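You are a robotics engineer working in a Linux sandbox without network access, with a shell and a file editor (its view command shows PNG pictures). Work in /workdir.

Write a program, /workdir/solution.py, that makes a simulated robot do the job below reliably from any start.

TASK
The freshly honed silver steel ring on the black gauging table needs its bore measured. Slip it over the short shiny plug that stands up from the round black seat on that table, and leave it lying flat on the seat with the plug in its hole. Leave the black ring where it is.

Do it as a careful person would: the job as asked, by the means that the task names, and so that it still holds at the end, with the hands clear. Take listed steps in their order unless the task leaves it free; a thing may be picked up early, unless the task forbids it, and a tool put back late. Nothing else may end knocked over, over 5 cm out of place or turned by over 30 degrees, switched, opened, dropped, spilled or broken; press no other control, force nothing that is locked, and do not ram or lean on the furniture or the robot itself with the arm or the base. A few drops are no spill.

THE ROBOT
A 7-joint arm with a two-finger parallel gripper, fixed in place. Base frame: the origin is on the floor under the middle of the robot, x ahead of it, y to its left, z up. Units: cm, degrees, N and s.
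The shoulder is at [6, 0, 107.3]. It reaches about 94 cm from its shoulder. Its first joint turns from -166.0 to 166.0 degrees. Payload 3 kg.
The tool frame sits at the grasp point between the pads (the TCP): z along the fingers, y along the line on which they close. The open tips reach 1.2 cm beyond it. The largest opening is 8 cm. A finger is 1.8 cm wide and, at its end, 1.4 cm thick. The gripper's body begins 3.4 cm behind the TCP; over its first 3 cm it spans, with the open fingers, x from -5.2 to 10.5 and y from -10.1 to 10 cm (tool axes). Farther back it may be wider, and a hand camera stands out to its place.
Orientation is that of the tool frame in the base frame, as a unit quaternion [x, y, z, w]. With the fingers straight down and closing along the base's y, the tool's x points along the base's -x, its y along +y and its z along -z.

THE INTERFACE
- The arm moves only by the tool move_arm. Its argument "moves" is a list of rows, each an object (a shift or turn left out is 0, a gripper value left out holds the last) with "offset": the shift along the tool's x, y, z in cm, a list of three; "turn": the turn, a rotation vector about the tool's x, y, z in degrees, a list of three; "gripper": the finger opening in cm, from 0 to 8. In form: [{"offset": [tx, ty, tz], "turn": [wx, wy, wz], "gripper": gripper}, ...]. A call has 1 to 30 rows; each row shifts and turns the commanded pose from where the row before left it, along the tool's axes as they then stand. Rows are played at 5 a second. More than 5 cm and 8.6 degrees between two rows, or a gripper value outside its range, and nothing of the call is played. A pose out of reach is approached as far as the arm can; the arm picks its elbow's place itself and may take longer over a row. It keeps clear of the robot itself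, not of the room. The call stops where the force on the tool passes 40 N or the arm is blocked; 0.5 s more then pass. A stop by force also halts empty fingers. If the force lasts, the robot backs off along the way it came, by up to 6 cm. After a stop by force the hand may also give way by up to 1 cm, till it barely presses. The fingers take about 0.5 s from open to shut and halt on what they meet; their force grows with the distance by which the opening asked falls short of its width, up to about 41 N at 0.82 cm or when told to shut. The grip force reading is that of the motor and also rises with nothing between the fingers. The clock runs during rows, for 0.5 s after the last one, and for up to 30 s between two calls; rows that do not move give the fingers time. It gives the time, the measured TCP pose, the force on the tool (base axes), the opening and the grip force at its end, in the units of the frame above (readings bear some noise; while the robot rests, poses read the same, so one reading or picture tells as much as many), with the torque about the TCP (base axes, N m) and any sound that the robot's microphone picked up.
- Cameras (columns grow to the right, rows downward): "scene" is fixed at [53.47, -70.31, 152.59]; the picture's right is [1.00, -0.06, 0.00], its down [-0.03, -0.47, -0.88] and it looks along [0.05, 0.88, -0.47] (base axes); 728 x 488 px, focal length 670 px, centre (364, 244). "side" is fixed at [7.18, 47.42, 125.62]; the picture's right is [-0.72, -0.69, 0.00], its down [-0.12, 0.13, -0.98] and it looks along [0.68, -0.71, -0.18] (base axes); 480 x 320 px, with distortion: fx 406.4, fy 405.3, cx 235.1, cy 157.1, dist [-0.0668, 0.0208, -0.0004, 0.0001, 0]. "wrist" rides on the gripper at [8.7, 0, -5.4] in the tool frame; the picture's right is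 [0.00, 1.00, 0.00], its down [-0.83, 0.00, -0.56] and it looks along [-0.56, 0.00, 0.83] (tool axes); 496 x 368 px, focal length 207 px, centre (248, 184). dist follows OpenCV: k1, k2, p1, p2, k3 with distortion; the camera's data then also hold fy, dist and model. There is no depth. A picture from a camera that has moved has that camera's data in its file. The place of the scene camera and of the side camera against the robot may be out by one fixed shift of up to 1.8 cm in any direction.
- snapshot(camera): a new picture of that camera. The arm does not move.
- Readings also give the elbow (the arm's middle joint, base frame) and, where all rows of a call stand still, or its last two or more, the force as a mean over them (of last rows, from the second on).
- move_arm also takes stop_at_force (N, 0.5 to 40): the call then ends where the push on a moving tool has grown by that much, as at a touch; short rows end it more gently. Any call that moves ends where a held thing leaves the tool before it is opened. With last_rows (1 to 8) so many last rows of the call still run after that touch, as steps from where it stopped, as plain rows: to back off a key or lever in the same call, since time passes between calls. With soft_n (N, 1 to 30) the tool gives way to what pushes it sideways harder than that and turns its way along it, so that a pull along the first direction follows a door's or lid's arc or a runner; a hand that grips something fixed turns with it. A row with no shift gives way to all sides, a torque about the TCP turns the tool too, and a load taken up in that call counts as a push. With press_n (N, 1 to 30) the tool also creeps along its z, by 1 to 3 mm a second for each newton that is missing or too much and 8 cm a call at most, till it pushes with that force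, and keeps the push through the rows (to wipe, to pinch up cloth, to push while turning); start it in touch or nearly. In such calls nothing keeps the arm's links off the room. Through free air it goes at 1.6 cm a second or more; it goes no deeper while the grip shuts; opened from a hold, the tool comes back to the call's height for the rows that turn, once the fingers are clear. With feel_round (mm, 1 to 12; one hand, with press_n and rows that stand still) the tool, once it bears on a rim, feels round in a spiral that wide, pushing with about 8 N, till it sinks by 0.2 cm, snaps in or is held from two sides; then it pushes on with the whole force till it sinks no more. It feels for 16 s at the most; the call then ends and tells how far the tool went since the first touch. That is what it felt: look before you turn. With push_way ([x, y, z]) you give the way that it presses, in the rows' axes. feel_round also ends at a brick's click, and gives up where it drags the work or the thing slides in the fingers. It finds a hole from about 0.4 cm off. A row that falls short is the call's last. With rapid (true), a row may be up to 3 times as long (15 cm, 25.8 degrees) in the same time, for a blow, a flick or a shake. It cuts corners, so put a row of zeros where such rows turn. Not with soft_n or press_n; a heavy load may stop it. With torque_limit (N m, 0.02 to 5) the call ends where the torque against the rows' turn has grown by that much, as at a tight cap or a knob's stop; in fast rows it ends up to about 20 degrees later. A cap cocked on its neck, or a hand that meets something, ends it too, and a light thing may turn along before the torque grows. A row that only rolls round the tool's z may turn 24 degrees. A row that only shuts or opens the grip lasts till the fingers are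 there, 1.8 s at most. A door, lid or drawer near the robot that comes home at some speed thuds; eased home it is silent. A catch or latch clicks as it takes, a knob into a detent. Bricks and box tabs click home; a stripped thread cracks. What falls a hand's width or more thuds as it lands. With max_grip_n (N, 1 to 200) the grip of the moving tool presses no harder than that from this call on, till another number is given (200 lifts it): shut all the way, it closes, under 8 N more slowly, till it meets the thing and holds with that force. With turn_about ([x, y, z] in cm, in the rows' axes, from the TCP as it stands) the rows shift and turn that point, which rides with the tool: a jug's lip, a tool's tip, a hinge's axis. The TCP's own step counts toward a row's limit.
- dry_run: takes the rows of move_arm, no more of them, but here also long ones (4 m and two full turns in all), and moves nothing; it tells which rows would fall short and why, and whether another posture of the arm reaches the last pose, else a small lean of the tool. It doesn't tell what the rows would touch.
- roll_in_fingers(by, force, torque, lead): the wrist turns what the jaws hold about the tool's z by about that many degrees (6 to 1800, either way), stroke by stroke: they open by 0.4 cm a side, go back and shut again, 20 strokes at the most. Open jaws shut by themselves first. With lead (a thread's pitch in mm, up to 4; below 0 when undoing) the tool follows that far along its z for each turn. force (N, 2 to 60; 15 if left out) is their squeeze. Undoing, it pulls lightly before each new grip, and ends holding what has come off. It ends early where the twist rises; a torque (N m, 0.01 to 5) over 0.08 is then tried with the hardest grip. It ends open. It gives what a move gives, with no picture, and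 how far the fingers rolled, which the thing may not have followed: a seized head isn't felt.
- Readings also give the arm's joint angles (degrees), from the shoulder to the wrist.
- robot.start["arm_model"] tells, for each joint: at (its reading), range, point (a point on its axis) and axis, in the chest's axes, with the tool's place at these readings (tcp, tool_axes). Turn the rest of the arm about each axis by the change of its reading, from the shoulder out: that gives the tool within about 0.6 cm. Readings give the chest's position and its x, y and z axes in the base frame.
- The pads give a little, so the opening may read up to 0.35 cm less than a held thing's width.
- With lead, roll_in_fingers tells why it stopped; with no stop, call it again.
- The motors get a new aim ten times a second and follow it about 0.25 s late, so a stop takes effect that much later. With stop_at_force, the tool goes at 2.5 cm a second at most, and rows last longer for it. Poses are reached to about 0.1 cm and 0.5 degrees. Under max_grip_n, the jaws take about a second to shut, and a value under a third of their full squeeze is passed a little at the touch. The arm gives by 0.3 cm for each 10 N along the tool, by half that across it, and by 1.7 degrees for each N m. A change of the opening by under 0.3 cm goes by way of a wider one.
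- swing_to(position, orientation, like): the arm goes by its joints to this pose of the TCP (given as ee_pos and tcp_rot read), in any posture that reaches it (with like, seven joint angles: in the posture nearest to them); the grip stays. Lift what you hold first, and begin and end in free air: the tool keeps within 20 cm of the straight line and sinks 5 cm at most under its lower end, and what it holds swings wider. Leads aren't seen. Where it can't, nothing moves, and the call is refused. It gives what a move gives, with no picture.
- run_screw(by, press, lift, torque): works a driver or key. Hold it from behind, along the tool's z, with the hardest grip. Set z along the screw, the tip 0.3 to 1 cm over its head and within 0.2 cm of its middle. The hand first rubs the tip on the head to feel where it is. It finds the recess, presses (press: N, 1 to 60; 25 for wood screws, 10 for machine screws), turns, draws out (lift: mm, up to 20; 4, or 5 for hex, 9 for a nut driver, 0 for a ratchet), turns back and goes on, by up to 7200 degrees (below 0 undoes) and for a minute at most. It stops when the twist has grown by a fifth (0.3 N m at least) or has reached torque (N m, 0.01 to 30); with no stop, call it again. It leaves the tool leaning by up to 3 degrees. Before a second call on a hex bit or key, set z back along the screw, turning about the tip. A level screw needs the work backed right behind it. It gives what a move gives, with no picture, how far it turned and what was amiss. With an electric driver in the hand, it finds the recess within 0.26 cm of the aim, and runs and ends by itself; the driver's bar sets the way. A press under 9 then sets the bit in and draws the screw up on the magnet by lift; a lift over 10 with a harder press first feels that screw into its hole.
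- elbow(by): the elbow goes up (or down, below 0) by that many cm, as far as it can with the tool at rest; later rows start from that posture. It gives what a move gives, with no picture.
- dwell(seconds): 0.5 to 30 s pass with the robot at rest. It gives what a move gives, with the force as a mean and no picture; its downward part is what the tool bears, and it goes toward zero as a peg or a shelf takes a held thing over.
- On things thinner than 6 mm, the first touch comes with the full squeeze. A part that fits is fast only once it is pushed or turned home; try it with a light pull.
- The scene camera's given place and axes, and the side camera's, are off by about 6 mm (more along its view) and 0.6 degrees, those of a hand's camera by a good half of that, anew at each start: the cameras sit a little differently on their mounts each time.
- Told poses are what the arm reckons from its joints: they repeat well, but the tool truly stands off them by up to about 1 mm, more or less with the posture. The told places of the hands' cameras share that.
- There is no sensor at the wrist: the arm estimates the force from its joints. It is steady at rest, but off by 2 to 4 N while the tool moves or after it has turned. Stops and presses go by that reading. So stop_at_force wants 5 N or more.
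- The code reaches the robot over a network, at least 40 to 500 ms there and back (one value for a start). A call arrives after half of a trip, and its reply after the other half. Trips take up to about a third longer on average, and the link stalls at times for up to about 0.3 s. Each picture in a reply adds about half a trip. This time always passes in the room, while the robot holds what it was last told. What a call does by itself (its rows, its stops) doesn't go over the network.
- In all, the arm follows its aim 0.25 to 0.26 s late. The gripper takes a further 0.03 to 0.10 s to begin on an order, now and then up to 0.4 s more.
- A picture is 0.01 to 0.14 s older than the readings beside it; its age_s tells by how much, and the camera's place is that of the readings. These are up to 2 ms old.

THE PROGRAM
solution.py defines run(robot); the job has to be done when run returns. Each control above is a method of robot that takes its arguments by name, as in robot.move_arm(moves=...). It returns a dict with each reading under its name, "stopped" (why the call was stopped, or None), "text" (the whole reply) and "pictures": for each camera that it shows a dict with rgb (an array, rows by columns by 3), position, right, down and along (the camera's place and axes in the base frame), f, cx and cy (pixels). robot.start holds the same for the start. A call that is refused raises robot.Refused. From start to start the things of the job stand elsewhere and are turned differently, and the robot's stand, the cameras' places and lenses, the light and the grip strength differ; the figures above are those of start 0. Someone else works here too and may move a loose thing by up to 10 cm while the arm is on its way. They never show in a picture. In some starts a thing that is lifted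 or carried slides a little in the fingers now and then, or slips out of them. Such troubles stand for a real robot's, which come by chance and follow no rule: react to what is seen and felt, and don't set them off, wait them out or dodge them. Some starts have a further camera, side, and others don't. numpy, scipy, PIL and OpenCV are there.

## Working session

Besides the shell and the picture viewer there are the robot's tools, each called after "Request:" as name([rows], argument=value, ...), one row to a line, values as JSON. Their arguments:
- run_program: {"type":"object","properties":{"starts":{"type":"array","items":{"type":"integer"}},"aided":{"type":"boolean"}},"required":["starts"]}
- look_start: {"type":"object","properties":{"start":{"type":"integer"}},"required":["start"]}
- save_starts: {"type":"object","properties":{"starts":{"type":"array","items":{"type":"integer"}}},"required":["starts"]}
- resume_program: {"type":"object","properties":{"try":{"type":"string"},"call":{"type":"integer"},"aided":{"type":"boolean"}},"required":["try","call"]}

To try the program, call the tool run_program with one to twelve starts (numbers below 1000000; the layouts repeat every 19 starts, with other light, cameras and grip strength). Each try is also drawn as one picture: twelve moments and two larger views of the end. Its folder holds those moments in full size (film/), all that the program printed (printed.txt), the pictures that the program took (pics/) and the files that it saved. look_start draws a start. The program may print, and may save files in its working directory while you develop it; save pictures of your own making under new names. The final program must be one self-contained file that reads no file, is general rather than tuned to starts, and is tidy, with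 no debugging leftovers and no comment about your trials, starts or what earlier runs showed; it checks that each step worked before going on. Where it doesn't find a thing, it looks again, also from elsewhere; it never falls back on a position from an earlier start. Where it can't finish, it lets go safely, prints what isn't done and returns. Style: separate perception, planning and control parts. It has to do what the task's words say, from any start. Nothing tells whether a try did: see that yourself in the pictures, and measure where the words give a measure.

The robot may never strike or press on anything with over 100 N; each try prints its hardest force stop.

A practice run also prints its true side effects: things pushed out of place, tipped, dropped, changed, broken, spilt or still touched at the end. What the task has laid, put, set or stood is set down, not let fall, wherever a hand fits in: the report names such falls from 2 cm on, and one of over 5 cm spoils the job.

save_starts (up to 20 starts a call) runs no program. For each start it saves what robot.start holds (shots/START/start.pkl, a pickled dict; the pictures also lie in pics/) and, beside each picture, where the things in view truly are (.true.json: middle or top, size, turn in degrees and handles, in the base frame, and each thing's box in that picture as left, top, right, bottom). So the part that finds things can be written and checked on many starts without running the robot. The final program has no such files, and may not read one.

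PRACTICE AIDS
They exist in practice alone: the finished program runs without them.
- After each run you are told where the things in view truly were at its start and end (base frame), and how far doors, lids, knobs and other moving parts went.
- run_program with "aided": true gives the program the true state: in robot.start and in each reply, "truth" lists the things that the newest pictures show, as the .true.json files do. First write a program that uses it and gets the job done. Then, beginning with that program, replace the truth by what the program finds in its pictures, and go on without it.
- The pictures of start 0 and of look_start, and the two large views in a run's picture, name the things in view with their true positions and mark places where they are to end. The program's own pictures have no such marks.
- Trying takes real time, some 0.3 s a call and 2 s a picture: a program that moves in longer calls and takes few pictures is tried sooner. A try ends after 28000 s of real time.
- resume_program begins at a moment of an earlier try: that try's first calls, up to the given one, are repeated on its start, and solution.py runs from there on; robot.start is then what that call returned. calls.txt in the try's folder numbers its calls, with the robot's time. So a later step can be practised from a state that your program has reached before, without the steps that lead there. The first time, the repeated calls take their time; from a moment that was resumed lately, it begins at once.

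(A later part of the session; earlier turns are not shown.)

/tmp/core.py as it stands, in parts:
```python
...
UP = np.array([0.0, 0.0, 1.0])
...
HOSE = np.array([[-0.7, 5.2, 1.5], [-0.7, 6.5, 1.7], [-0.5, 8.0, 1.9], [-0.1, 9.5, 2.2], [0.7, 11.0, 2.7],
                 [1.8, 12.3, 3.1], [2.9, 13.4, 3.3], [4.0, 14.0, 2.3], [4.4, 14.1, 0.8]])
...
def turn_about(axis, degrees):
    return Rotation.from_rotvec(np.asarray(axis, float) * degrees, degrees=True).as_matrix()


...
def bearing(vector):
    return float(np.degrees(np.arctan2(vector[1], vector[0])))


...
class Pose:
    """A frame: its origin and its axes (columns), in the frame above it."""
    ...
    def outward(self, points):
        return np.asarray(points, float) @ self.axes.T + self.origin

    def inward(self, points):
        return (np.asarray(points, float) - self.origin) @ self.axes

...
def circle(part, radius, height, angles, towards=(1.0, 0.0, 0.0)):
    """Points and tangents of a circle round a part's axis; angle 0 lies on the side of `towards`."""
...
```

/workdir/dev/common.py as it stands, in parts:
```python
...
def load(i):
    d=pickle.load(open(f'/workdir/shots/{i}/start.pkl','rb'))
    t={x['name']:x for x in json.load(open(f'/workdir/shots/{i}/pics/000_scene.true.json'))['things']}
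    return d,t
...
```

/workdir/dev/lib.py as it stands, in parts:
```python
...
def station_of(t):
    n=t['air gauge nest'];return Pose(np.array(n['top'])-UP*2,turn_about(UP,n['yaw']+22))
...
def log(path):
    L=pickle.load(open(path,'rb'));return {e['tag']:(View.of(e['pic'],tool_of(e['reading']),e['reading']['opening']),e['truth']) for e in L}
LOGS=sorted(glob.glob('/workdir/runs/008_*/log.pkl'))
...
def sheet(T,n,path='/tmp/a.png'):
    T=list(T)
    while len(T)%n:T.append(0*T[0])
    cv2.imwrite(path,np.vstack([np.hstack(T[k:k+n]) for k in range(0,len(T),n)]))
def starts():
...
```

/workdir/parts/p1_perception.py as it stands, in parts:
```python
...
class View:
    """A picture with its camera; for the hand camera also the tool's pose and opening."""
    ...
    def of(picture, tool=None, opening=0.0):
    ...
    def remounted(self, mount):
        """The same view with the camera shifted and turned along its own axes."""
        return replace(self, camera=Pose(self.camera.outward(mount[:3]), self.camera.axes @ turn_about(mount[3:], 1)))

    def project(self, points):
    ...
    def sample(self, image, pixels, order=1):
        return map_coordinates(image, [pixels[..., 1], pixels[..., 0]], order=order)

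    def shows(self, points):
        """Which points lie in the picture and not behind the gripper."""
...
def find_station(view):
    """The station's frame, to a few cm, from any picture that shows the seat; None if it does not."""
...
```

```bash
cd /workdir; ls runs/009_start38 runs/009_start38/pics runs/009_start38/film; cat runs/009_start38/printed.txt; cat runs/009_start38/calls.txt
```

```text
runs/009_start38:
calls.txt
film
film.png
pics
printed.txt
solution.py

runs/009_start38/film:
00_0s.png
01_30s.png
02_38s.png
03_57s.png
04_72s.png
05_84s.png
06_93s.png
07_108s.png
08_131s.png
09_146s.png
10_155s.png
11_166s.png

runs/009_start38/pics:
000_scene.json
000_scene.png
000_side.json
000_side.png
000_wrist.json
000_wrist.png
003_wrist.json
003_wrist.png
006_wrist.json
006_wrist.png
008_wrist.json
008_wrist.png
011_wrist.json
011_wrist.png
013_wrist.json
013_wrist.png
016_wrist.json
016_wrist.png
024_wrist.json
024_wrist.png
027_wrist.json
027_wrist.png
034_wrist.json
034_wrist.png
037_wrist.json
037_wrist.png
044_wrist.json
044_wrist.png
047_wrist.json
047_wrist.png
050_wrist.json
050_wrist.png
052_wrist.json
052_wrist.png
055_wrist.json
055_wrist.png
057_wrist.json
057_wrist.png
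059_wrist.json
059_wrist.png
061_wrist.json
061_wrist.png
063_wrist.json
063_wrist.png
066_wrist.json
066_wrist.png
068_wrist.json
068_wrist.png
071_wrist.json
071_wrist.png
076_wrist.json
076_wrist.png
survey 41.6 [-0.05 -0.05 -0.37  0.26  0.35  0.16] [86.22  1.58 95.64] 22.7 silver [-1.63 13.    1.1 ] tilt 0.0 black [ 5.01 20.73  1.1 ] tilt 0.0
grasp [-1.56 13.04  1.05] tilt 0.0 heading 50 lean 20 room [1.28]
   play 53.5 [] stopped in row 1: the force on the tool passed its limit at 44 N (the readings are from af F [3.4, 1.9, -2.6] open 6.72
Trying again: the ring is not in the fingers.
find 62.6 silver [-1.52 12.85  1.1 ] tilt 0.0 black [ 5.   20.68  1.1 ] tilt 0.0
grasp [-1.45 12.91  1.06] tilt 0.0 heading 40 lean 15 room [1.16]
   play 74.0 ['stop_at_force'] stopped in row 2: the force on the tool changed by as much as was asked; the commanded pos F [0.9, 3.3, -1.9] open 7.99
Trying again: the fingers met something beside the ring.
find 83.7 silver [-1.51 12.86  1.1 ] tilt 0.0 black [ 5.02 20.73  1.1 ] tilt 0.0
grasp [-1.43 12.86  1.06] tilt 0.0 heading 25 lean 15 room [0.82]
   play 95.1 ['stop_at_force'] stopped in row 2: the force on the tool changed by as much as was asked; the commanded pos F [-0.6, 0.6, -0.2] open 7.99
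Trying again: the fingers met something beside the ring.
find 107.9 silver [-1.53 12.83  1.1 ] tilt 0.0 black [ 4.97 20.68  1.1 ] tilt 0.0
grasp [-1.49 12.87  1.09] tilt 0.0 heading 10 lean 20 room [0.73]
  held 121.6 mouth [-1.5  12.98 -0.  ] tilt 0.2 in tool [0.14 0.12 1.12] Fz 1.6
  held 123.7 mouth [-1.43 12.94  2.14] tilt 0.2 in tool [0.17 0.1  1.18] Fz -5.6
  held 130.7 mouth [-0.11 -0.05  6.05] tilt 0.2 in tool [0.22 0.09 1.19] Fz -4.7
  held 132.5 mouth [-0.    0.01  5.41] tilt 0.3 in tool [0.22 0.07 1.16] Fz -1.9
  held 134.0 mouth [0.03 0.03 4.96] tilt 0.3 in tool [0.18 0.09 1.15] Fz -3.2
  held 135.5 mouth [ 0.04 -0.05  4.48] tilt 0.3 in tool [0.19 0.08 1.13] Fz -3.2
  held 137.1 mouth [ 0.04 -0.03  4.38] tilt 0.3 in tool [0.22 0.08 1.1 ] Fz -4.9
  held 138.5 mouth [-0.05 -0.05  4.24] tilt 0.2 in tool [0.22 0.07 1.11] Fz -1.4
  held 139.9 mouth [-0.05 -0.02  4.19] tilt 0.2 in tool [0.2  0.08 1.13] Fz 1.9
   play 145.9 ['turn_about', 'press_n', 'push_way']  F [1.8, 0.1, 1.8] open 5.98
  held 145.9 mouth [-0.1  -0.08  2.01] tilt 0.3 in tool [0.25 0.05 1.08] Fz 1.8
find 155.4 silver [-0.   -0.01  3.11] tilt 0.8 black [ 4.99 20.71  1.1 ] tilt 0.0
Done: the silver ring lies flat on the seat with the plug in its bore.
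1 22.3 s move_arm
2 22.3 s snapshot
3 30.2 s move_arm
4 30.2 s snapshot
5 34.1 s move_arm
6 34.1 s snapshot
7 38.5 s move_arm
8 38.5 s snapshot
9 41.6 s move_arm
10 41.6 s snapshot
11 50.8 s move_arm
12 50.8 s snapshot
13 52.7 s move_arm
14 53.5 s move_arm
15 54.7 s move_arm
16 57.0 s move_arm
17 62.6 s move_arm
18 62.7 s snapshot
19 72.0 s move_arm
20 72.0 s snapshot
21 74.0 s move_arm
22 75.2 s move_arm
23 77.5 s move_arm
24 83.7 s move_arm
25 83.8 s snapshot
26 93.2 s move_arm
27 93.2 s snapshot
28 95.1 s move_arm
29 96.3 s move_arm
30 98.6 s move_arm
31 107.9 s move_arm
32 108.0 s snapshot
33 118.4 s move_arm
34 118.5 s snapshot
35 120.2 s move_arm
36 121.6 s move_arm
37 121.7 s snapshot
38 123.7 s move_arm
39 123.8 s snapshot
40 130.7 s move_arm
41 130.7 s snapshot
42 132.5 s move_arm
43 132.5 s snapshot
44 134.0 s move_arm
45 134.1 s snapshot
46 135.5 s move_arm
47 135.6 s snapshot
48 137.1 s move_arm
49 137.1 s snapshot
50 138.5 s move_arm
51 138.6 s snapshot
52 139.9 s move_arm
53 139.9 s snapshot
54 145.9 s move_arm
55 145.9 s snapshot
56 149.2 s move_arm
57 151.5 s move_arm
58 155.4 s move_arm
59 155.4 s snapshot
60 158.4 s move_arm
61 166.3 s move_arm
```

View /workdir/runs/009_start38/film.png

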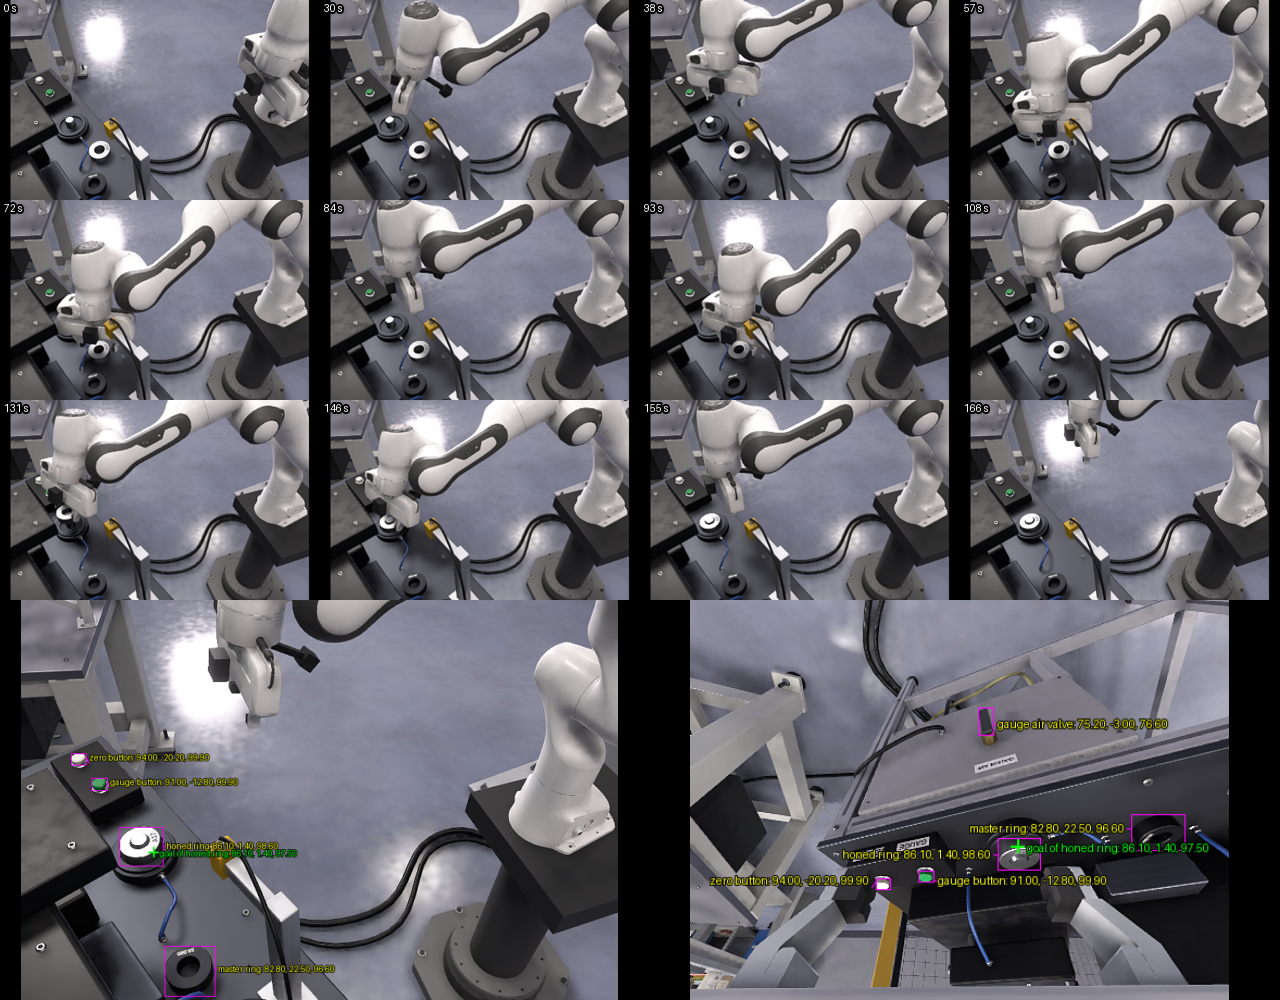

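```bash
cd /workdir; cat dev/lib.py dev/mont.py; python3 dev/mont.py /tmp/a.png 3 'runs/009_start38/pics/0[0-3]*_wrist.png'
```

```text
import pickle,json,glob,sys,time,os
src=''.join(open(f'/workdir/parts/{n}.py').read() for n in ('p0_head','p1_perception','p2_planning','p3_control'))
open('/tmp/core.py','w').write(src);sys.path.insert(0,'/tmp')
from core import *
import core
np.set_printoptions(precision=2,suppress=True,linewidth=200)
def shot(i):
    d=pickle.load(open(f'/workdir/shots/{i}/start.pkl','rb'))
    t={x['name']:x for x in json.load(open(f'/workdir/shots/{i}/pics/000_scene.true.json'))['things']}
    return d,t
def station_of(t):
    n=t['air gauge nest'];return Pose(np.array(n['top'])-UP*2,turn_about(UP,n['yaw']+22))
def tool_of(r): return Pose(np.array(r['ee_pos'],float),Rotation.from_quat(r['tcp_rot']).as_matrix())
def log(path):
    L=pickle.load(open(path,'rb'));return {e['tag']:(View.of(e['pic'],tool_of(e['reading']),e['reading']['opening']),e['truth']) for e in L}
LOGS=sorted(glob.glob('/workdir/runs/008_*/log.pkl'))
def draw(view,bodies,zoom=3,box=None,g=.6):
    im=(255*(view.rgb[...,::-1]/255)**g).astype(np.uint8);im=cv2.resize(im,None,fx=zoom,fy=zoom,interpolation=cv2.INTER_CUBIC);A=[]
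    for s,p in bodies:
        P=outline(s,p)[0];P=P[in_sight(view,P,bodies)];uv=(view.project(P)+.5)*zoom-.5;A.append(uv)
        for x,y in uv: cv2.circle(im,(int(round(x)),int(round(y))),1,(0,0,255) if s is RING else (0,255,0),-1)
    if box:
        A=np.vstack(A);c=((A.min(0)+A.max(0))/2).astype(int);im=cv2.getRectSubPix(im,box,(int(c[0]),int(c[1])))
    return im
def sheet(T,n,path='/tmp/a.png'):
    T=list(T)
    while len(T)%n:T.append(0*T[0])
    cv2.imwrite(path,np.vstack([np.hstack(T[k:k+n]) for k in range(0,len(T),n)]))
def starts():
    for i in range(19):
        d,t=shot(i);yield f'shot{i}',d['pictures'],t,tool_of(d)
    for f in LOGS:
        L=pickle.load(open(f,'rb'));t={};[t.update(e['truth']) for e in L[:5]];P={}
        for c in('scene','side','wrist'):
            p=f.replace('log.pkl',f'pics/000_{c}')
            if os.path.exists(p+'.json'):
                j=json.load(open(p+'.json'));j['rgb']=cv2.imread(p+'.png')[...,::-1];P[c]=j
        yield f[-15:-8],P,t,None
import sys,glob,cv2,numpy as np
fs=sorted(f for a in sys.argv[3:] for f in glob.glob(a));n=int(sys.argv[2])
T=[(255*(cv2.imread(f)/255.)**.7).astype(np.uint8) for f in fs]
T=[cv2.resize(t,T[0].shape[1::-1]) for t in T]
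for t,f in zip(T,fs): cv2.putText(t,f.split('/')[-3][-12:]+' '+f.split('/')[-1],(5,15),0,.45,(0,255,255))
while len(T)%n:T.append(0*T[0])
cv2.imwrite(sys.argv[1],np.vstack([np.hstack(T[k:k+n]) for k in range(0,len(T),n)]))
```

View /tmp/a.png

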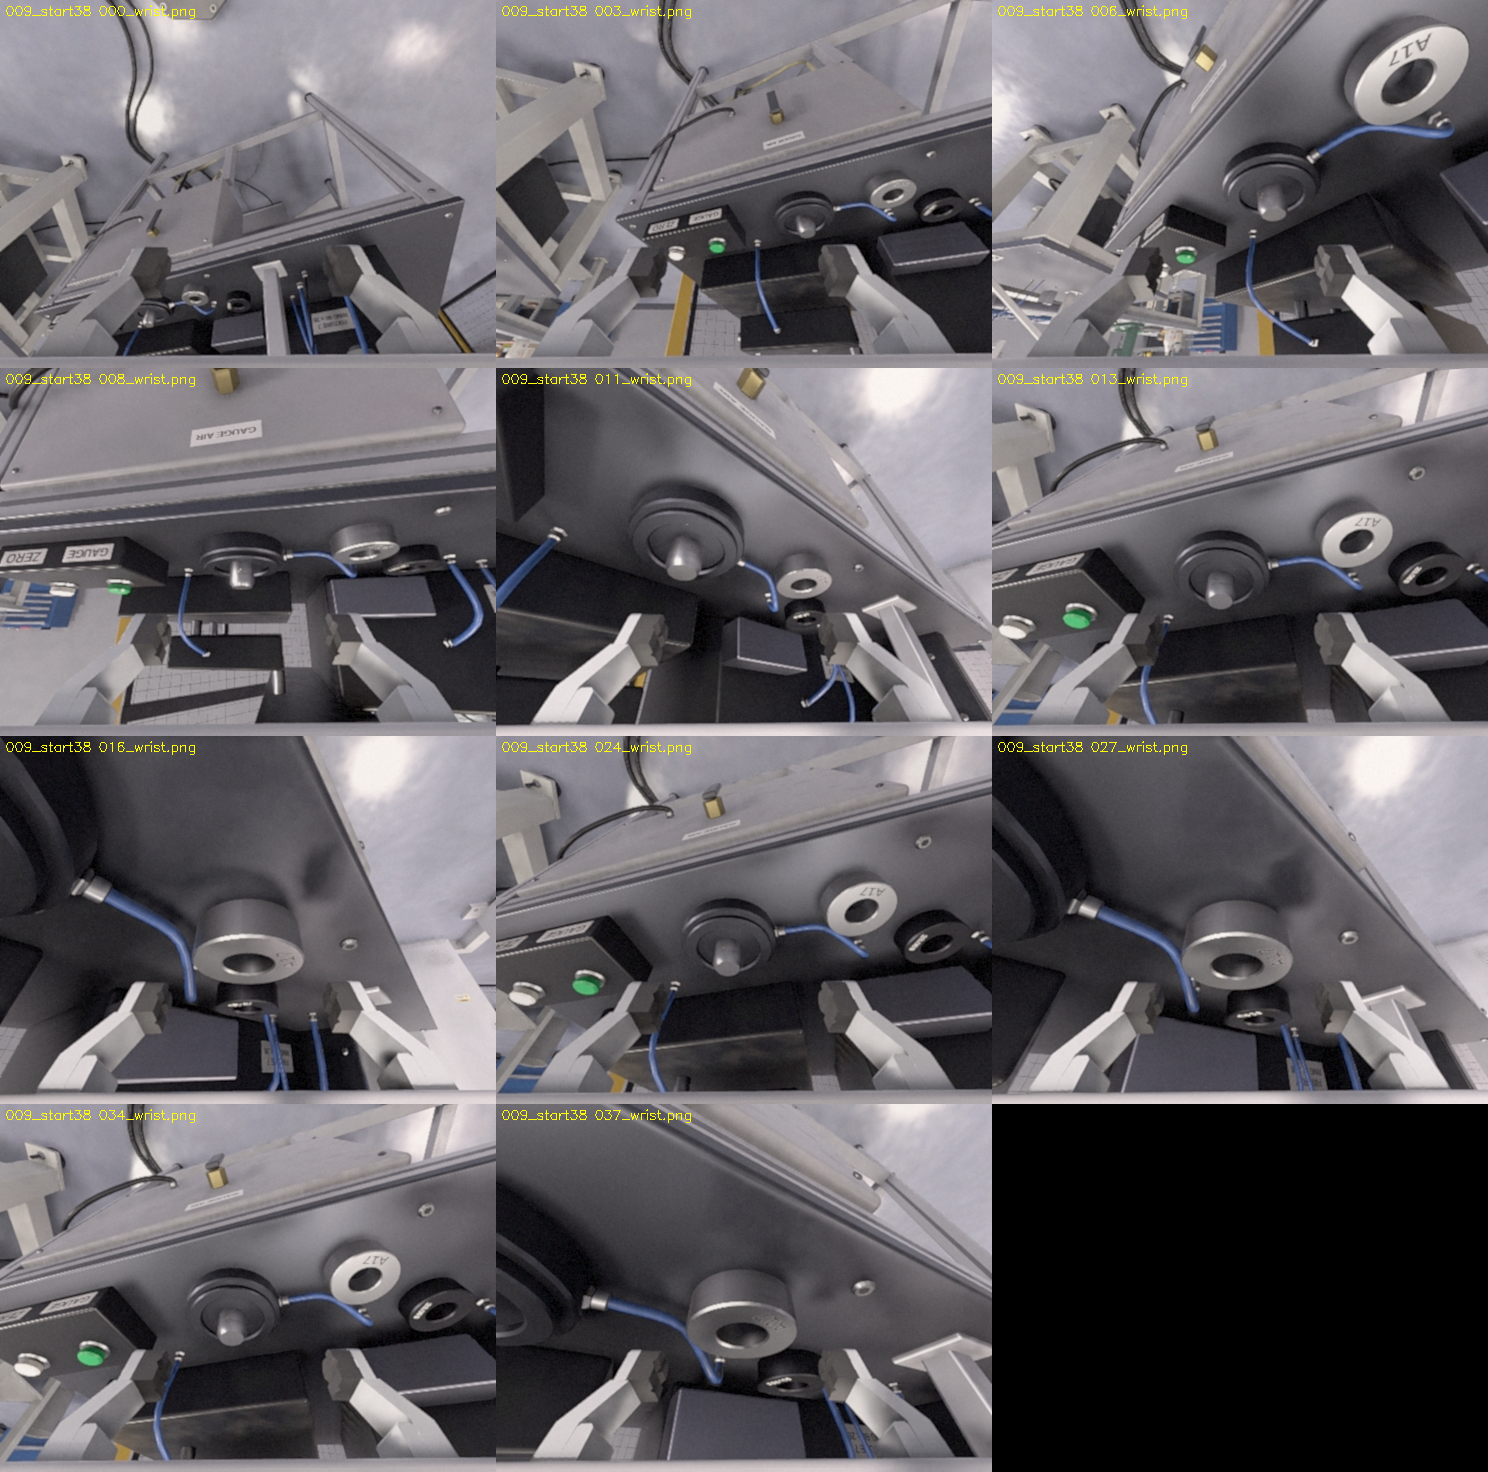

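```bash
cd /workdir; cat runs/009_start38/pics/016_wrist.json; cat > dev/t_hose.py <<'E'
from lib import *
def view_of(p,mount):
    j=json.load(open(p+'.json'));j['rgb']=cv2.imread(p+'.png')[...,::-1];return View.of(j).remounted(mount)
mount=np.array([-0.05,-0.05,-0.37,0.26,0.35,0.16]);st=Pose(np.array([86.22,1.58,95.64]),turn_about(UP,22.7))
T=[]
for n in ('006','011','013','016','027','037','044','047','050'):
    v=view_of(f'/workdir/runs/009_start38/pics/{n}_wrist',mount)
    z=3;im=(255*(v.rgb[...,::-1]/255)**.6).astype(np.uint8);im=cv2.resize(im,None,fx=z,fy=z,interpolation=cv2.INTER_CUBIC)
    uv=(v.project(st.outward(HOSE))+.5)*z-.5
    for x,y in uv: cv2.circle(im,(int(x),int(y)),3,(0,0,255),-1)
    c=uv.mean(0);T.append(cv2.getRectSubPix(im,(560,460),(int(c[0]),int(c[1]))))
sheet(T,3)
E
cd dev; python3 t_hose.py
```

```text
{"position": [76.7, 3.29, 102.23], "right": [-0.9543, 0.2987, -0.0073], "down": [0.1694, 0.5611, 0.8102], "along": [0.2461, 0.772, -0.5861], "f": 207.1, "cx": 248.0, "cy": 184.0, "age_s": 0.054}
```

View /tmp/a.png

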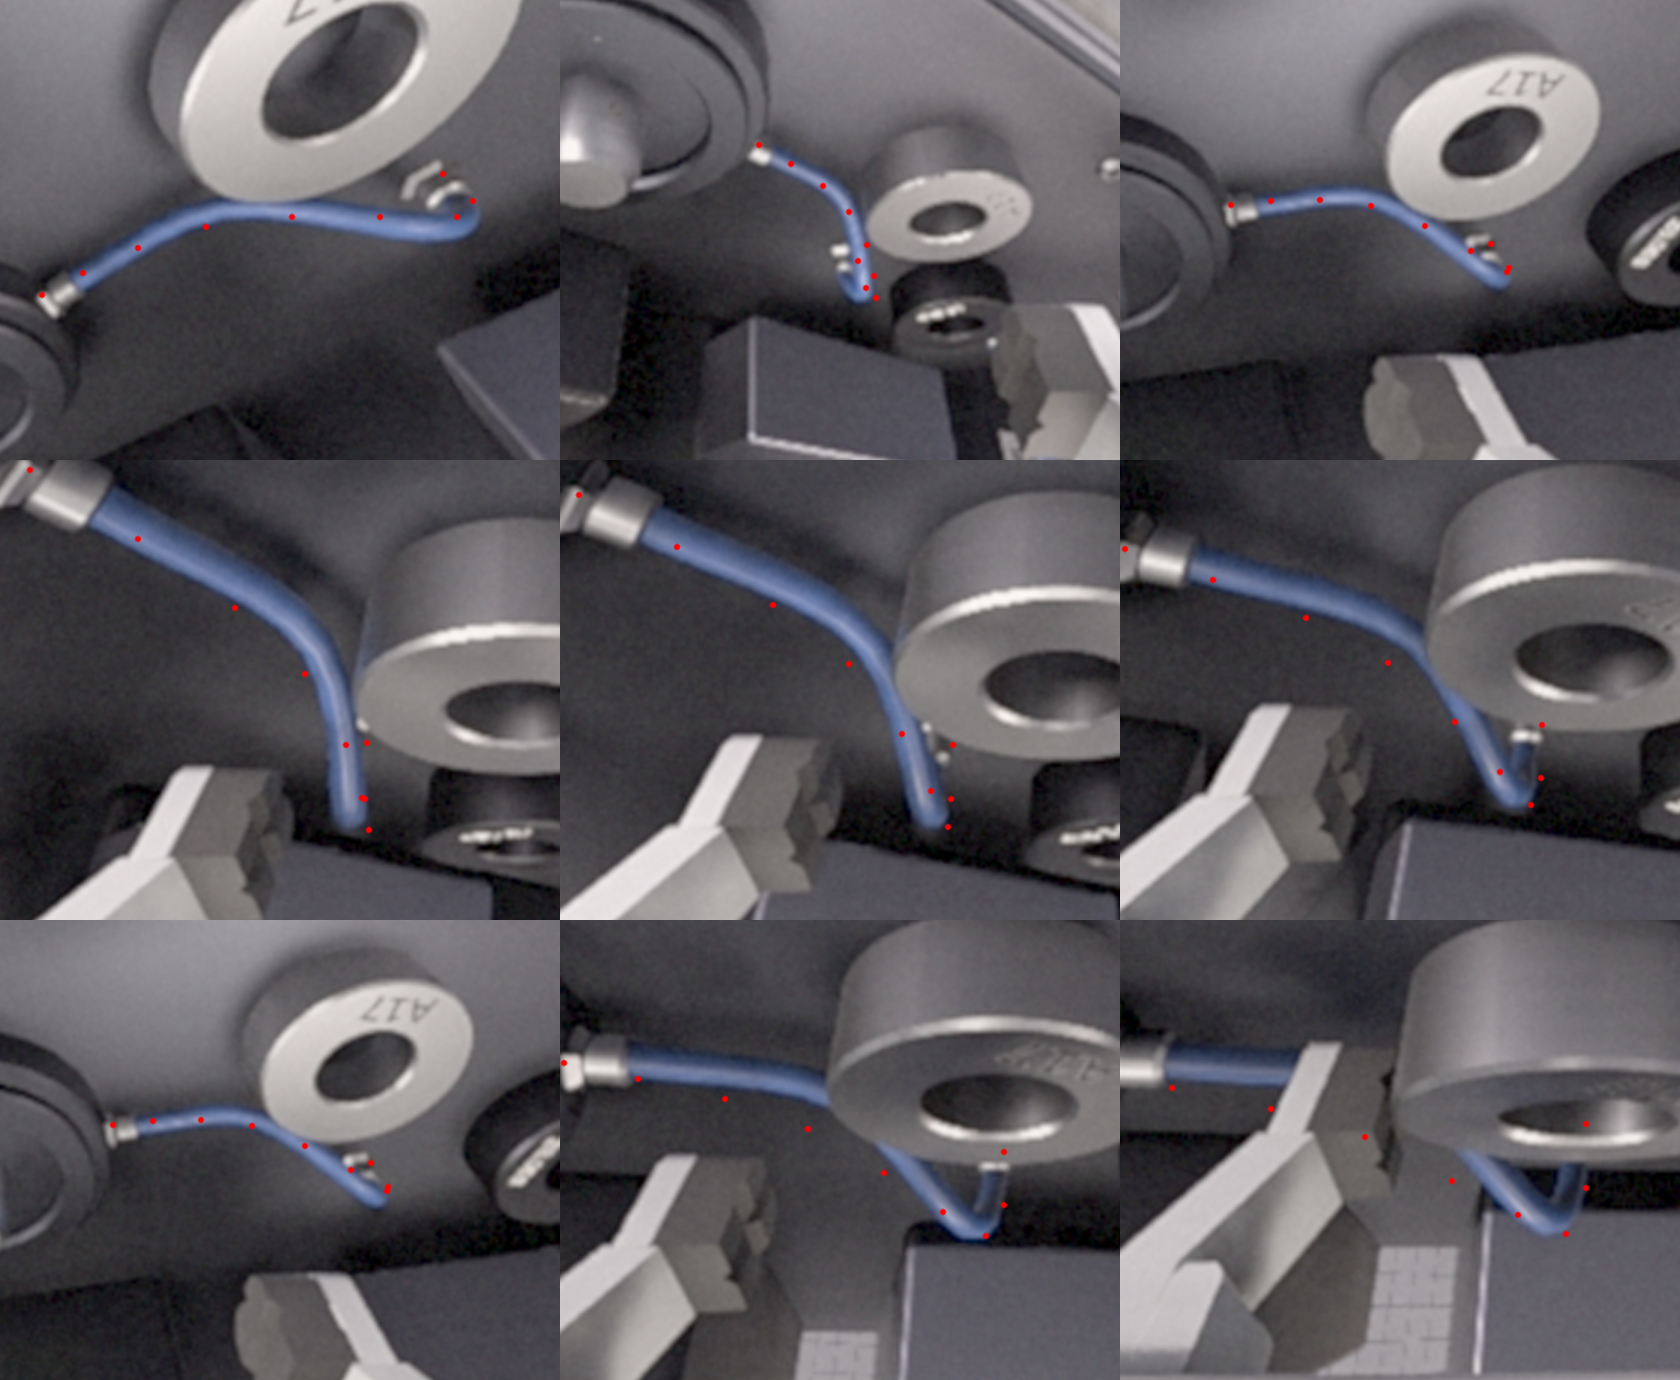

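```bash
cd /workdir; cat > dev/t_hose2.py <<'E'
from lib import *
from scipy.interpolate import CubicSpline
from scipy.spatial import cKDTree
import re
def view_of(p,mount):
    j=json.load(open(p+'.json'));j['rgb']=cv2.imread(p+'.png')[...,::-1];return View.of(j).remounted(mount)
def curve(C,n=200):
    return CubicSpline(np.arange(len(C)),C)(np.linspace(0,len(C)-1,n))
def blue(v):
    r,g,b=np.moveaxis(cv2.GaussianBlur(v.rgb,(0,0),.7),2,0)
    return (b-r)/(b+15)>0.3
C0=np.array([[-0.6,6,1.3],[-0.6,8,1.3],[-0.2,10,1.6],[0.9,11.2,2.3],[2.2,12.3,3],[3.5,13.3,3.2],[4.2,13.7,2.3],[4.3,13.7,1.3]])
def fit(views,st):
    C=C0.copy()
    for win in (1.0,.7,.55):
        M=[]
        for v in views:
            P=st.outward(curve(C));uv=v.project(P);sc=v.focal[0]/v.camera.inward(P)[:,2]
            px=np.argwhere(blue(v))[:,::-1].astype(float);d,i=cKDTree(uv).query(px)
            k=(d<win*sc[i]);px=px[k]
            if len(px)>400: px=px[np.random.default_rng(0).choice(len(px),400,replace=False)]
            M.append(px)
        def res(x):
            Cc=x.reshape(-1,3);P=st.outward(curve(Cc,400));o=[]
            for v,px in zip(views,M):
                if not len(px): continue
                uv=v.project(P);sc=v.focal[0]/v.camera.inward(P)[:,2];d,i=cKDTree(uv).query(px);o.append(d/sc[i])
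            return np.concatenate(o+[.4*(Cc-C0).ravel()])
        C=least_squares(res,C.ravel(),diff_step=None,x_scale=1,max_nfev=20,jac='3-point').x.reshape(-1,3)
    return C
T=[]
for run in sorted(glob.glob('/workdir/runs/009_*')):
    l=open(run+'/printed.txt').readline();n=[float(x) for x in re.findall(r'-?\d+\.\d*',l)]
    mount=np.array(n[1:7]);st=Pose(np.array(n[7:10]),turn_about(UP,n[10]))
    V=[view_of(f[:-4],mount) for f in sorted(glob.glob(run+'/pics/*_wrist.png'))[2:]]
    V=[v for v in V if v.shows(st.outward(C0)).mean()>.7][:12]
    C=fit(V,st);print(run,len(V));print(C)
    for v in V[:8]:
        z=3;im=(255*(v.rgb[...,::-1]/255)**.6).astype(np.uint8);im=cv2.resize(im,None,fx=z,fy=z,interpolation=cv2.INTER_CUBIC)
        uv=(v.project(st.outward(curve(C,30)))+.5)*z-.5
        for x,y in uv: cv2.circle(im,(int(x),int(y)),2,(0,0,255),-1)
        c=uv.mean(0);T.append(cv2.resize(cv2.getRectSubPix(im,(500,400),(int(c[0]),int(c[1]))),None,fx=.7,fy=.7))
sheet(T,4)
E
cd dev; OMP_NUM_THREADS=1 python3 t_hose2.py
```

```text
/workdir/runs/009_start38 12
[[-0.38  5.75  1.18]
 [ 0.1   7.68  1.07]
 [ 0.26  9.68  1.36]
 [ 1.5  11.08  2.23]
 [ 3.11 12.96  3.39]
 [ 3.77 12.88  2.87]
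 [ 4.71 14.04  2.62]
 [ 0.57 10.74  2.18]]
/workdir/runs/009_start40 12
[[-1.22  5.38  2.26]
 [-0.96  7.06  2.21]
 [ 0.12  9.16  1.31]
 [ 1.11 10.97  1.87]
 [ 4.54 13.88  2.86]
 [ 0.26 10.65  2.87]
 [ 3.71 13.36  3.34]
 [ 2.8  11.48 -0.91]]
/workdir/runs/009_start52 12
[[-0.4   5.59  1.48]
 [-0.59  8.06  1.85]
 [-1.24  8.61  2.99]
 [ 0.71 10.78  1.98]
 [ 2.19 12.56  3.26]
 [ 2.5  12.86  3.47]
 [ 4.1  13.72  2.87]
 [ 4.51 13.62 -1.08]]
```

View /tmp/a.png

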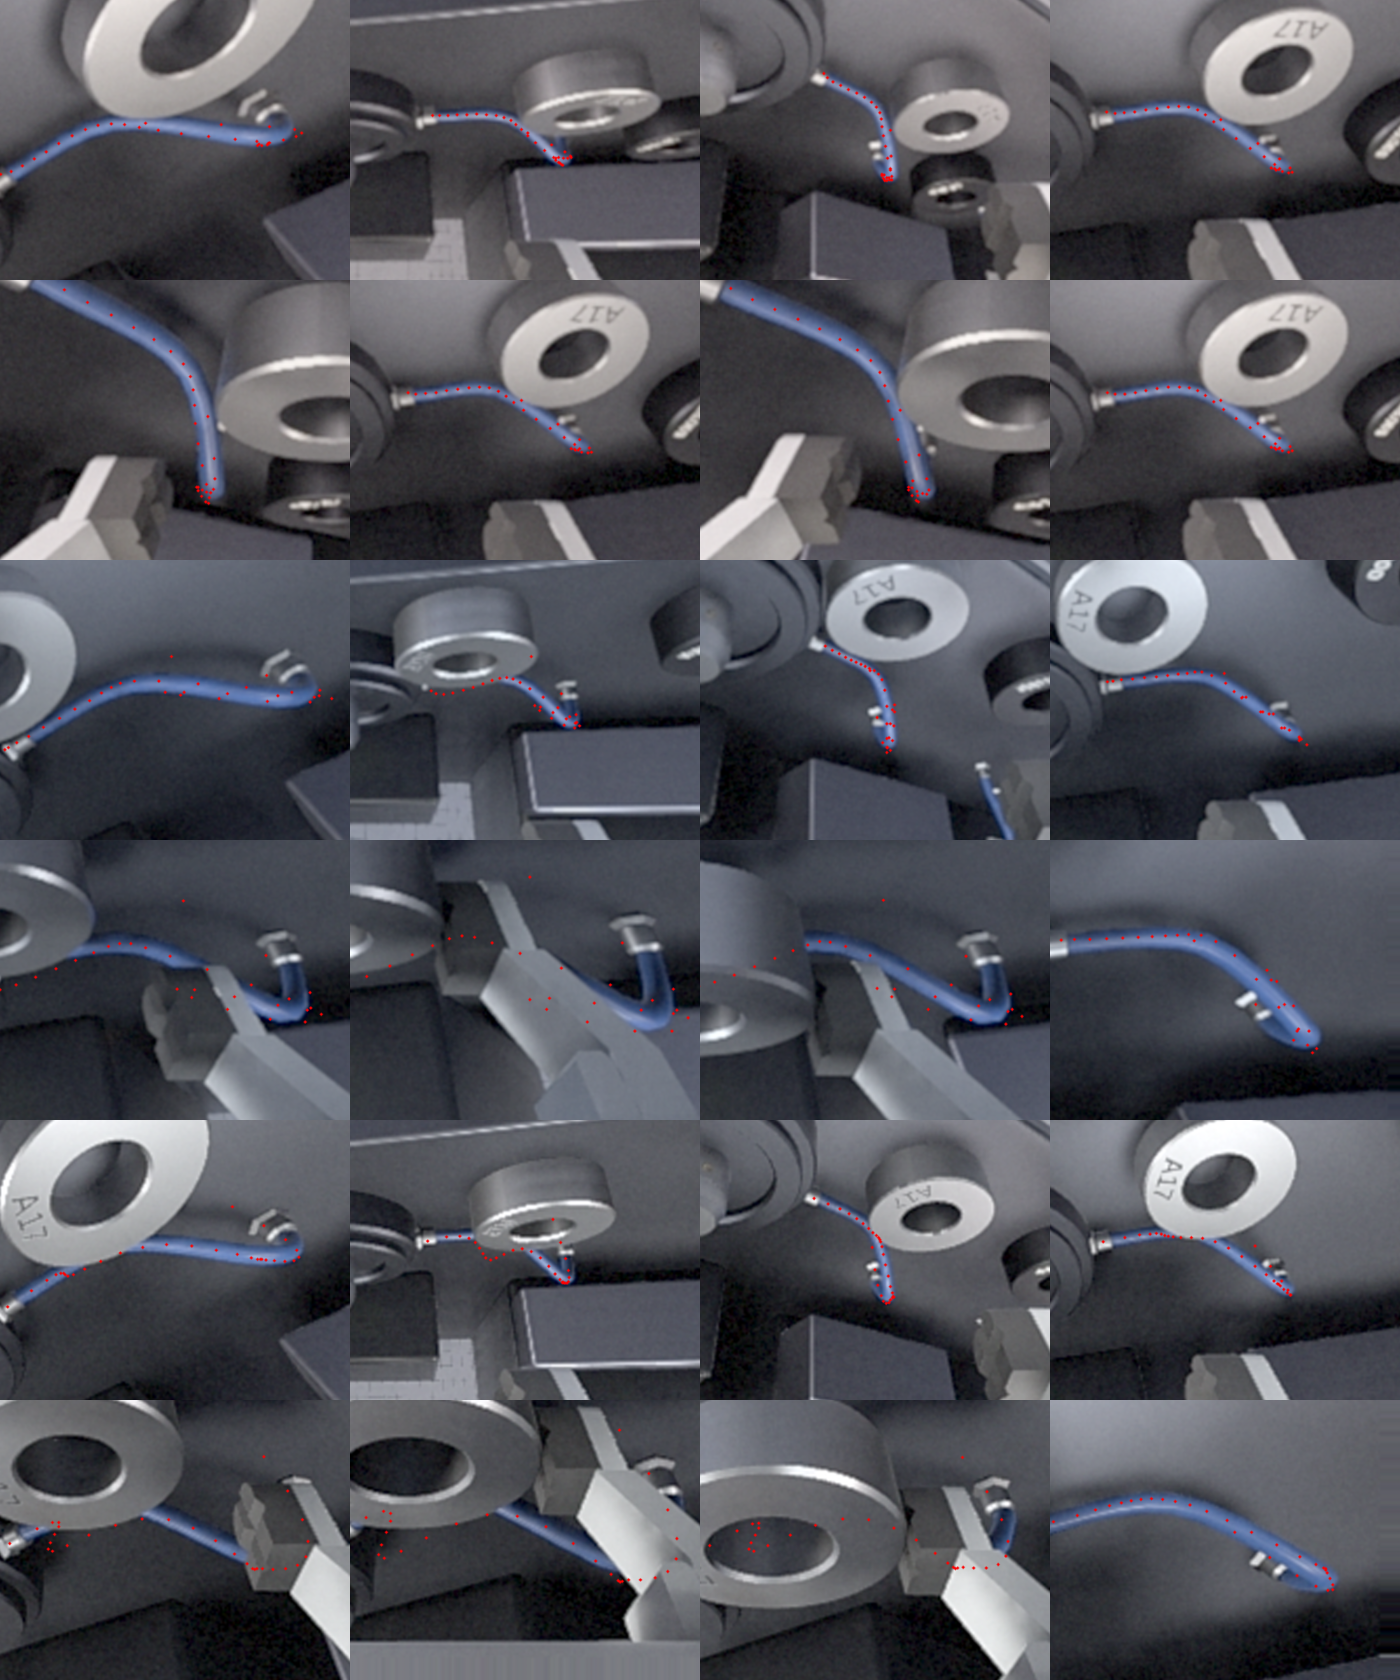

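```bash
cd /workdir; cat > dev/t_hose3.py <<'E'
from lib import *
import re
def view_of(p,mount):
    j=json.load(open(p+'.json'));j['rgb']=cv2.imread(p+'.png')[...,::-1];return View.of(j).remounted(mount)
def blue(v):
    r,g,b=np.moveaxis(cv2.GaussianBlur(v.rgb,(0,0),.7),2,0);x=(b-r)/(b+15);x-=np.median(x)
    return np.clip((x-.1)/.15,0,1)
u,vv,z=np.meshgrid(np.arange(-2,6,.1),np.arange(4.5,15.5,.1),np.arange(0,4.5,.1),indexing='ij');G=np.stack([u,vv,z],-1)
out=[]
for run in sorted(glob.glob('/workdir/runs/009_*')):
    l=open(run+'/printed.txt').readline();n=[float(x) for x in re.findall(r'-?\d+\.\d*',l)]
    mount=np.array(n[1:7]);st=Pose(np.array(n[7:10]),turn_about(UP,n[10]))
    V=[view_of(f[:-4],mount) for f in sorted(glob.glob(run+'/pics/*_wrist.png'))[1:]]
    keep=[]
    for v in V:
        if all(np.linalg.norm(v.camera.origin-k.camera.origin)>2 for k in keep): keep.append(v)
    S=sum(v.sample(blue(v),v.project(st.outward(G))) for v in keep)/len(keep)
    from scipy.ndimage import gaussian_filter
    S=gaussian_filter(S,1.5)
    print(run,len(keep))
    for y in (6,7,8,9,9.5,10,10.5,11,11.5,12,12.5,13,13.3):
        j=int(round((y-4.5)/.1));s=S[:,j];i,k=np.unravel_index(s.argmax(),s.shape);print(y,G[i,j,k],round(s.max(),2))
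    for h in (1.5,2,2.5,3):
        k=int(h/.1);s=S[55:,80:,k];i,j=np.unravel_index(s.argmax(),s.shape);print(h,G[55+i,80+j,k],round(s.max(),2))
E
cd dev; OMP_NUM_THREADS=1 python3 t_hose3.py
```

```text
/workdir/runs/009_start38 11
6 [-0.6  6.   1.4] 0.5
7 [0.  7.  1.1] 0.98
8 [-0.1  8.   1.2] 0.95
9 [0.3 9.  1.1] 0.9
9.5 [0.4 9.5 1.2] 0.89
10 [ 0.6 10.   1.4] 0.79
10.5 [ 0.8 10.5  1.9] 0.75
11 [ 1.1 11.   2.2] 0.86
11.5 [ 1.6 11.5  2.3] 0.97
12 [ 2.2 12.   2.5] 0.98
12.5 [ 2.8 12.5  2.8] 0.97
13 [ 3.3 13.   2.9] 0.99
13.3 [ 3.7 13.3  2.8] 0.99
1.5 [ 5.2 13.8  1.5] 0.9
2 [ 4.7 13.6  2. ] 0.97
2.5 [ 4.2 13.5  2.5] 0.98
3 [ 3.5 13.2  3. ] 0.98
/workdir/runs/009_start40 9
6 [-0.8  6.   1.9] 0.31
7 [0.  7.  1.4] 0.53
8 [0.  8.  1.4] 0.68
9 [0.  9.  1.5] 0.76
9.5 [0.2 9.5 1.5] 0.85
10 [ 0.6 10.   1.4] 0.88
10.5 [ 1.  10.5  1.5] 0.88
11 [ 1.4 11.   1.7] 0.87
11.5 [ 1.8 11.5  1.8] 0.81
12 [ 2.3 12.   2.4] 0.83
12.5 [ 3.1 12.5  2.7] 0.96
13 [ 3.8 13.   2.8] 0.97
13.3 [ 4.2 13.3  2.6] 0.97
1.5 [ 5.3 13.9  1.5] 0.96
2 [ 4.8 13.7  2. ] 0.99
2.5 [ 4.4 13.5  2.5] 0.98
3 [ 3.5 12.9  3. ] 0.95
/workdir/runs/009_start52 9
6 [-0.9  6.   1.9] 0.39
7 [-0.5  7.   1.6] 0.81
8 [0.2 8.  1. ] 0.67
9 [1.2 9.  0. ] 0.35
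9.5 [1.1 9.5 0. ] 0.33
10 [-0.2 10.   2.7] 0.46
10.5 [ 0.7 10.5  1.9] 0.67
11 [ 1. 11.  2.] 0.94
11.5 [ 1.5 11.5  2.1] 0.96
12 [ 1.9 12.   2.6] 0.87
12.5 [ 2.3 12.5  3. ] 0.82
13 [ 3.1 13.   2.9] 0.66
13.3 [ 3.6 13.3  2.7] 0.66
1.5 [ 5.1 14.1  1.5] 0.64
2 [ 4.5 13.8  2. ] 0.66
2.5 [ 3.9 13.5  2.5] 0.66
3 [ 3.5 13.3  3. ] 0.65
```

```bash
cd /workdir; cat > dev/t_head.py <<'E'
from lib import *
for f in LOGS:
    L=log(f);t={};[t.update(x[1]) for x in L.values()]
    print(f,list(L)[:8]);break
for name,P,t,tool in starts():
    s=find_station(View.of(P['scene']));st=station_of(t)
    print(name, round(bearing(s.axes[:,0])-bearing(st.axes[:,0]),2), st.inward(t['honed ring']['middle'] if 'middle' in t['honed ring'] else t['honed ring']['top']), st.inward(t['master ring']['middle']) if 'master ring' in t else None, st.origin, round(bearing(st.axes[:,0]),1))
E
cd dev; cat t_perc.py | head -40; OMP_NUM_THREADS=1 python3 t_head.py
```

```text
from lib import *
from multiprocessing import Pool
def one(f):
    rng=np.random.default_rng(abs(hash(f))%1000);t0=time.time();O=[]
    L=log(f);T={};[T.update(L[f'view{k}'][1]) for k in range(5)];st0=station_of(T)
    V=[L[f'view{k}'][0] for k in range(5)];st=Pose(st0.origin+np.r_[rng.normal(0,1.5,2),0],st0.axes)
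    S=[find_seat(v,st) for v in V];O.append(f'{f[-15:-8]} sight '+str([s and round(float(support([v],SEAT,s)),2) for v,s in zip(V,S)]))
    m,st=calibrate([v for v,s in zip(V,S) if s],[s for s in S if s],st);V=[v.remounted(m) for v in V];sil,bl=flat_rings(V,st)
    tr=lambda T,n='honed ring':st0.inward(T[n]['centre'])
    O.append(f' m {m} st {st0.inward(st.origin)} silver {st.inward(sil.centre)-tr(T)} black {bl and st.inward(bl.centre)-tr(T,"master ring")} t {time.time()-t0:.1f} onplug {ring_on_plug(V[-1:],st)}')
    r=ring_near(L['above'][0].remounted(m),sil,st);o=f' near {st.inward(r.centre)-tr(T)}';held=r.inside(L['grip'][0].tool)
    for k in('grip','lift','hover','gap0.2','gap-0.4','gap-0.8','twist0'):
        v=L[k][0].remounted(m);h2=ring_in_hand(v,held,st);held=h2 or held;r=held.outside(v.tool);o+=f' [{support([v],RING,r,[seat_body(st)]):.2f}]'+('' if h2 else ' FAIL');o+=f' {np.linalg.norm(st.inward(r.centre)-tr(L[k][1])):.2f} {r.tilt:.1f}'
        if k=='hover':o+=f' seat {st.inward(station_again(v,st,r).origin)}'
    O.append(o);r=ring_on_plug([L['away'][0].remounted(m)],st);O.append(f' final {st.inward(r.centre)} {r.tilt:.1f} {is_seated(r,st)} flat {flat_rings([L["away"][0].remounted(m)],st)[0]} t {time.time()-t0:.1f}')
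    return '\n'.join(O)
with Pool(2) as p: print('\n'.join(p.map(one,LOGS)))
/workdir/runs/008_start21/log.pkl ['view0', 'view1', 'view2', 'view3', 'view4', 'above', 'down', 'grip']Traceback (most recent call last):
  File "/workdir/dev/t_head.py", line 7, in <module>
    print(name, round(bearing(s.axes[:,0])-bearing(st.axes[:,0]),2), st.inward(t['honed ring']['middle'] if 'middle' in t['honed ring'] else t['honed ring']['top']), st.inward(t['master ring']['middle']) if 'master ring' in t else None, st.origin, round(bearing(st.axes[:,0]),1))
                                                                                                                                             ~~~~~~~~~~~~~~~^^^^^^^
KeyError: 'top'
```

```bash
cd /workdir/dev; cat > t_head.py <<'E'
from lib import *
for name,P,t,tool in starts():
    s=find_station(View.of(P['scene']));st=station_of(t)
    print(name, round(bearing(s.axes[:,0])-bearing(st.axes[:,0]),2), st.inward(t['honed ring']['centre']) if 'honed ring' in t else None, st.inward(t['master ring']['centre']) if 'master ring' in t else None, st.origin, round(bearing(st.axes[:,0]),1))
E
OMP_NUM_THREADS=1 python3 t_head.py
```

```text
shot0 -0.61 [-1.66 12.97  1.1 ] None [86.1  1.4 95.5] 22.0
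shot1 0.42 [-4.51  6.46  1.1 ] None [81.1  1.4 95.5] 22.0
shot2 -1.41 [-4.38  6.72  1.1 ] None [ 54.8 -59.9  95.5] -23.0
shot3 0.67 [-4.03  7.96  1.1 ] [-3.82 19.24  1.1 ] [ 58.4 -63.5  95.5] -23.0
shot4 0.77 [-4.64  6.4   1.1 ] [-4.32 17.6   1.1 ] [76.1  1.4 95.5] 22.0
shot5 0.14 [-3.95  7.85  1.1 ] None [81.1  1.4 95.5] 22.0
shot6 0.3 [-4.28  7.02  1.1 ] [-4.06 18.25  1.1 ] [81.1  1.4 95.5] 22.0
shot7 0.2 [-3.58  8.69  1.1 ] None [59.9 54.8 95.5] 67.0
shot8 -0.44 [-3.72  8.41  1.1 ] None [76.1  1.4 95.5] 22.0
shot9 -0.35 [-3.35  9.33  1.1 ] [-3.12 20.57  1.1 ] [81.1  1.4 95.5] 22.0
shot10 0.41 [-4.16  7.25  1.1 ] None [ 58.4 -63.4  95.5] -23.0
shot11 -0.25 [-3.2  9.7  1.1] None [86.1  1.4 95.5] 22.0
shot12 1.67 [-3.35  9.33  1.1 ] [-3.12 20.57  1.1 ] [76.1  1.4 95.5] 22.0
shot13 1.39 [-3.61  8.68  1.1 ] [-3.38 19.92  1.1 ] [76.1  1.4 95.5] 22.0
shot14 -0.54 [-2.82 10.63  1.1 ] None [76.1  1.4 95.5] 22.0
shot15 0.83 [-3.36  9.44  1.1 ] [-3.15 20.72  1.1 ] [ 58.4 -56.4  95.5] -23.0
shot16 -0.51 [-3.5   9.27  1.1 ] None [ 58.4 -56.4  95.5] -23.0
shot17 0.47 [-4.64  6.4   1.1 ] None [81.1  1.4 95.5] 22.0
shot18 0.36 [-4.64  6.4   1.1 ] None [81.1  1.4 95.5] 22.0
start21 0.52 [-4.47  6.69  1.1 ] [-4.26 17.96  1.1 ] [ 54.9 -59.9  95.5] -23.0
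start24 1.25 [-3.95  7.85  1.1 ] [-3.72 19.08  1.1 ] [81.1  1.4 95.5] 22.0
start25 0.02 [-4.28  7.02  1.1 ] [-4.06 18.25  1.1 ] [81.1  1.4 95.5] 22.0
start26 0.31 [-3.58  8.69  1.1 ] [-3.37 19.97  1.1 ] [59.9 54.8 95.5] 67.0
start27 0.66 [-3.72  8.41  1.1 ] [-3.5  19.64  1.1 ] [76.1  1.4 95.5] 22.0
start28 -0.42 [-3.35  9.33  1.1 ] [-3.12 20.57  1.1 ] [81.1  1.4 95.5] 22.0
start29 -0.21 [-4.16  7.25  1.1 ] [-3.95 18.53  1.1 ] [ 58.4 -63.4  95.5] -23.0
start30 0.9 [-3.2  9.7  1.1] [-2.97 20.94  1.1 ] [86.1  1.4 95.5] 22.0
start31 0.21 [-3.35  9.33  1.1 ] [-3.12 20.57  1.1 ] [76.1  1.4 95.5] 22.0
start32 -1.55 [-3.61  8.68  1.1 ] [-3.38 19.92  1.1 ] [76.1  1.4 95.5] 22.0
start33 -0.17 [-2.82 10.63  1.1 ] [-2.6  21.87  1.1 ] [76.1  1.4 95.5] 22.0
start34 0.19 [-3.36  9.44  1.1 ] [-3.15 20.72  1.1 ] [ 58.4 -56.4  95.5] -23.0
```

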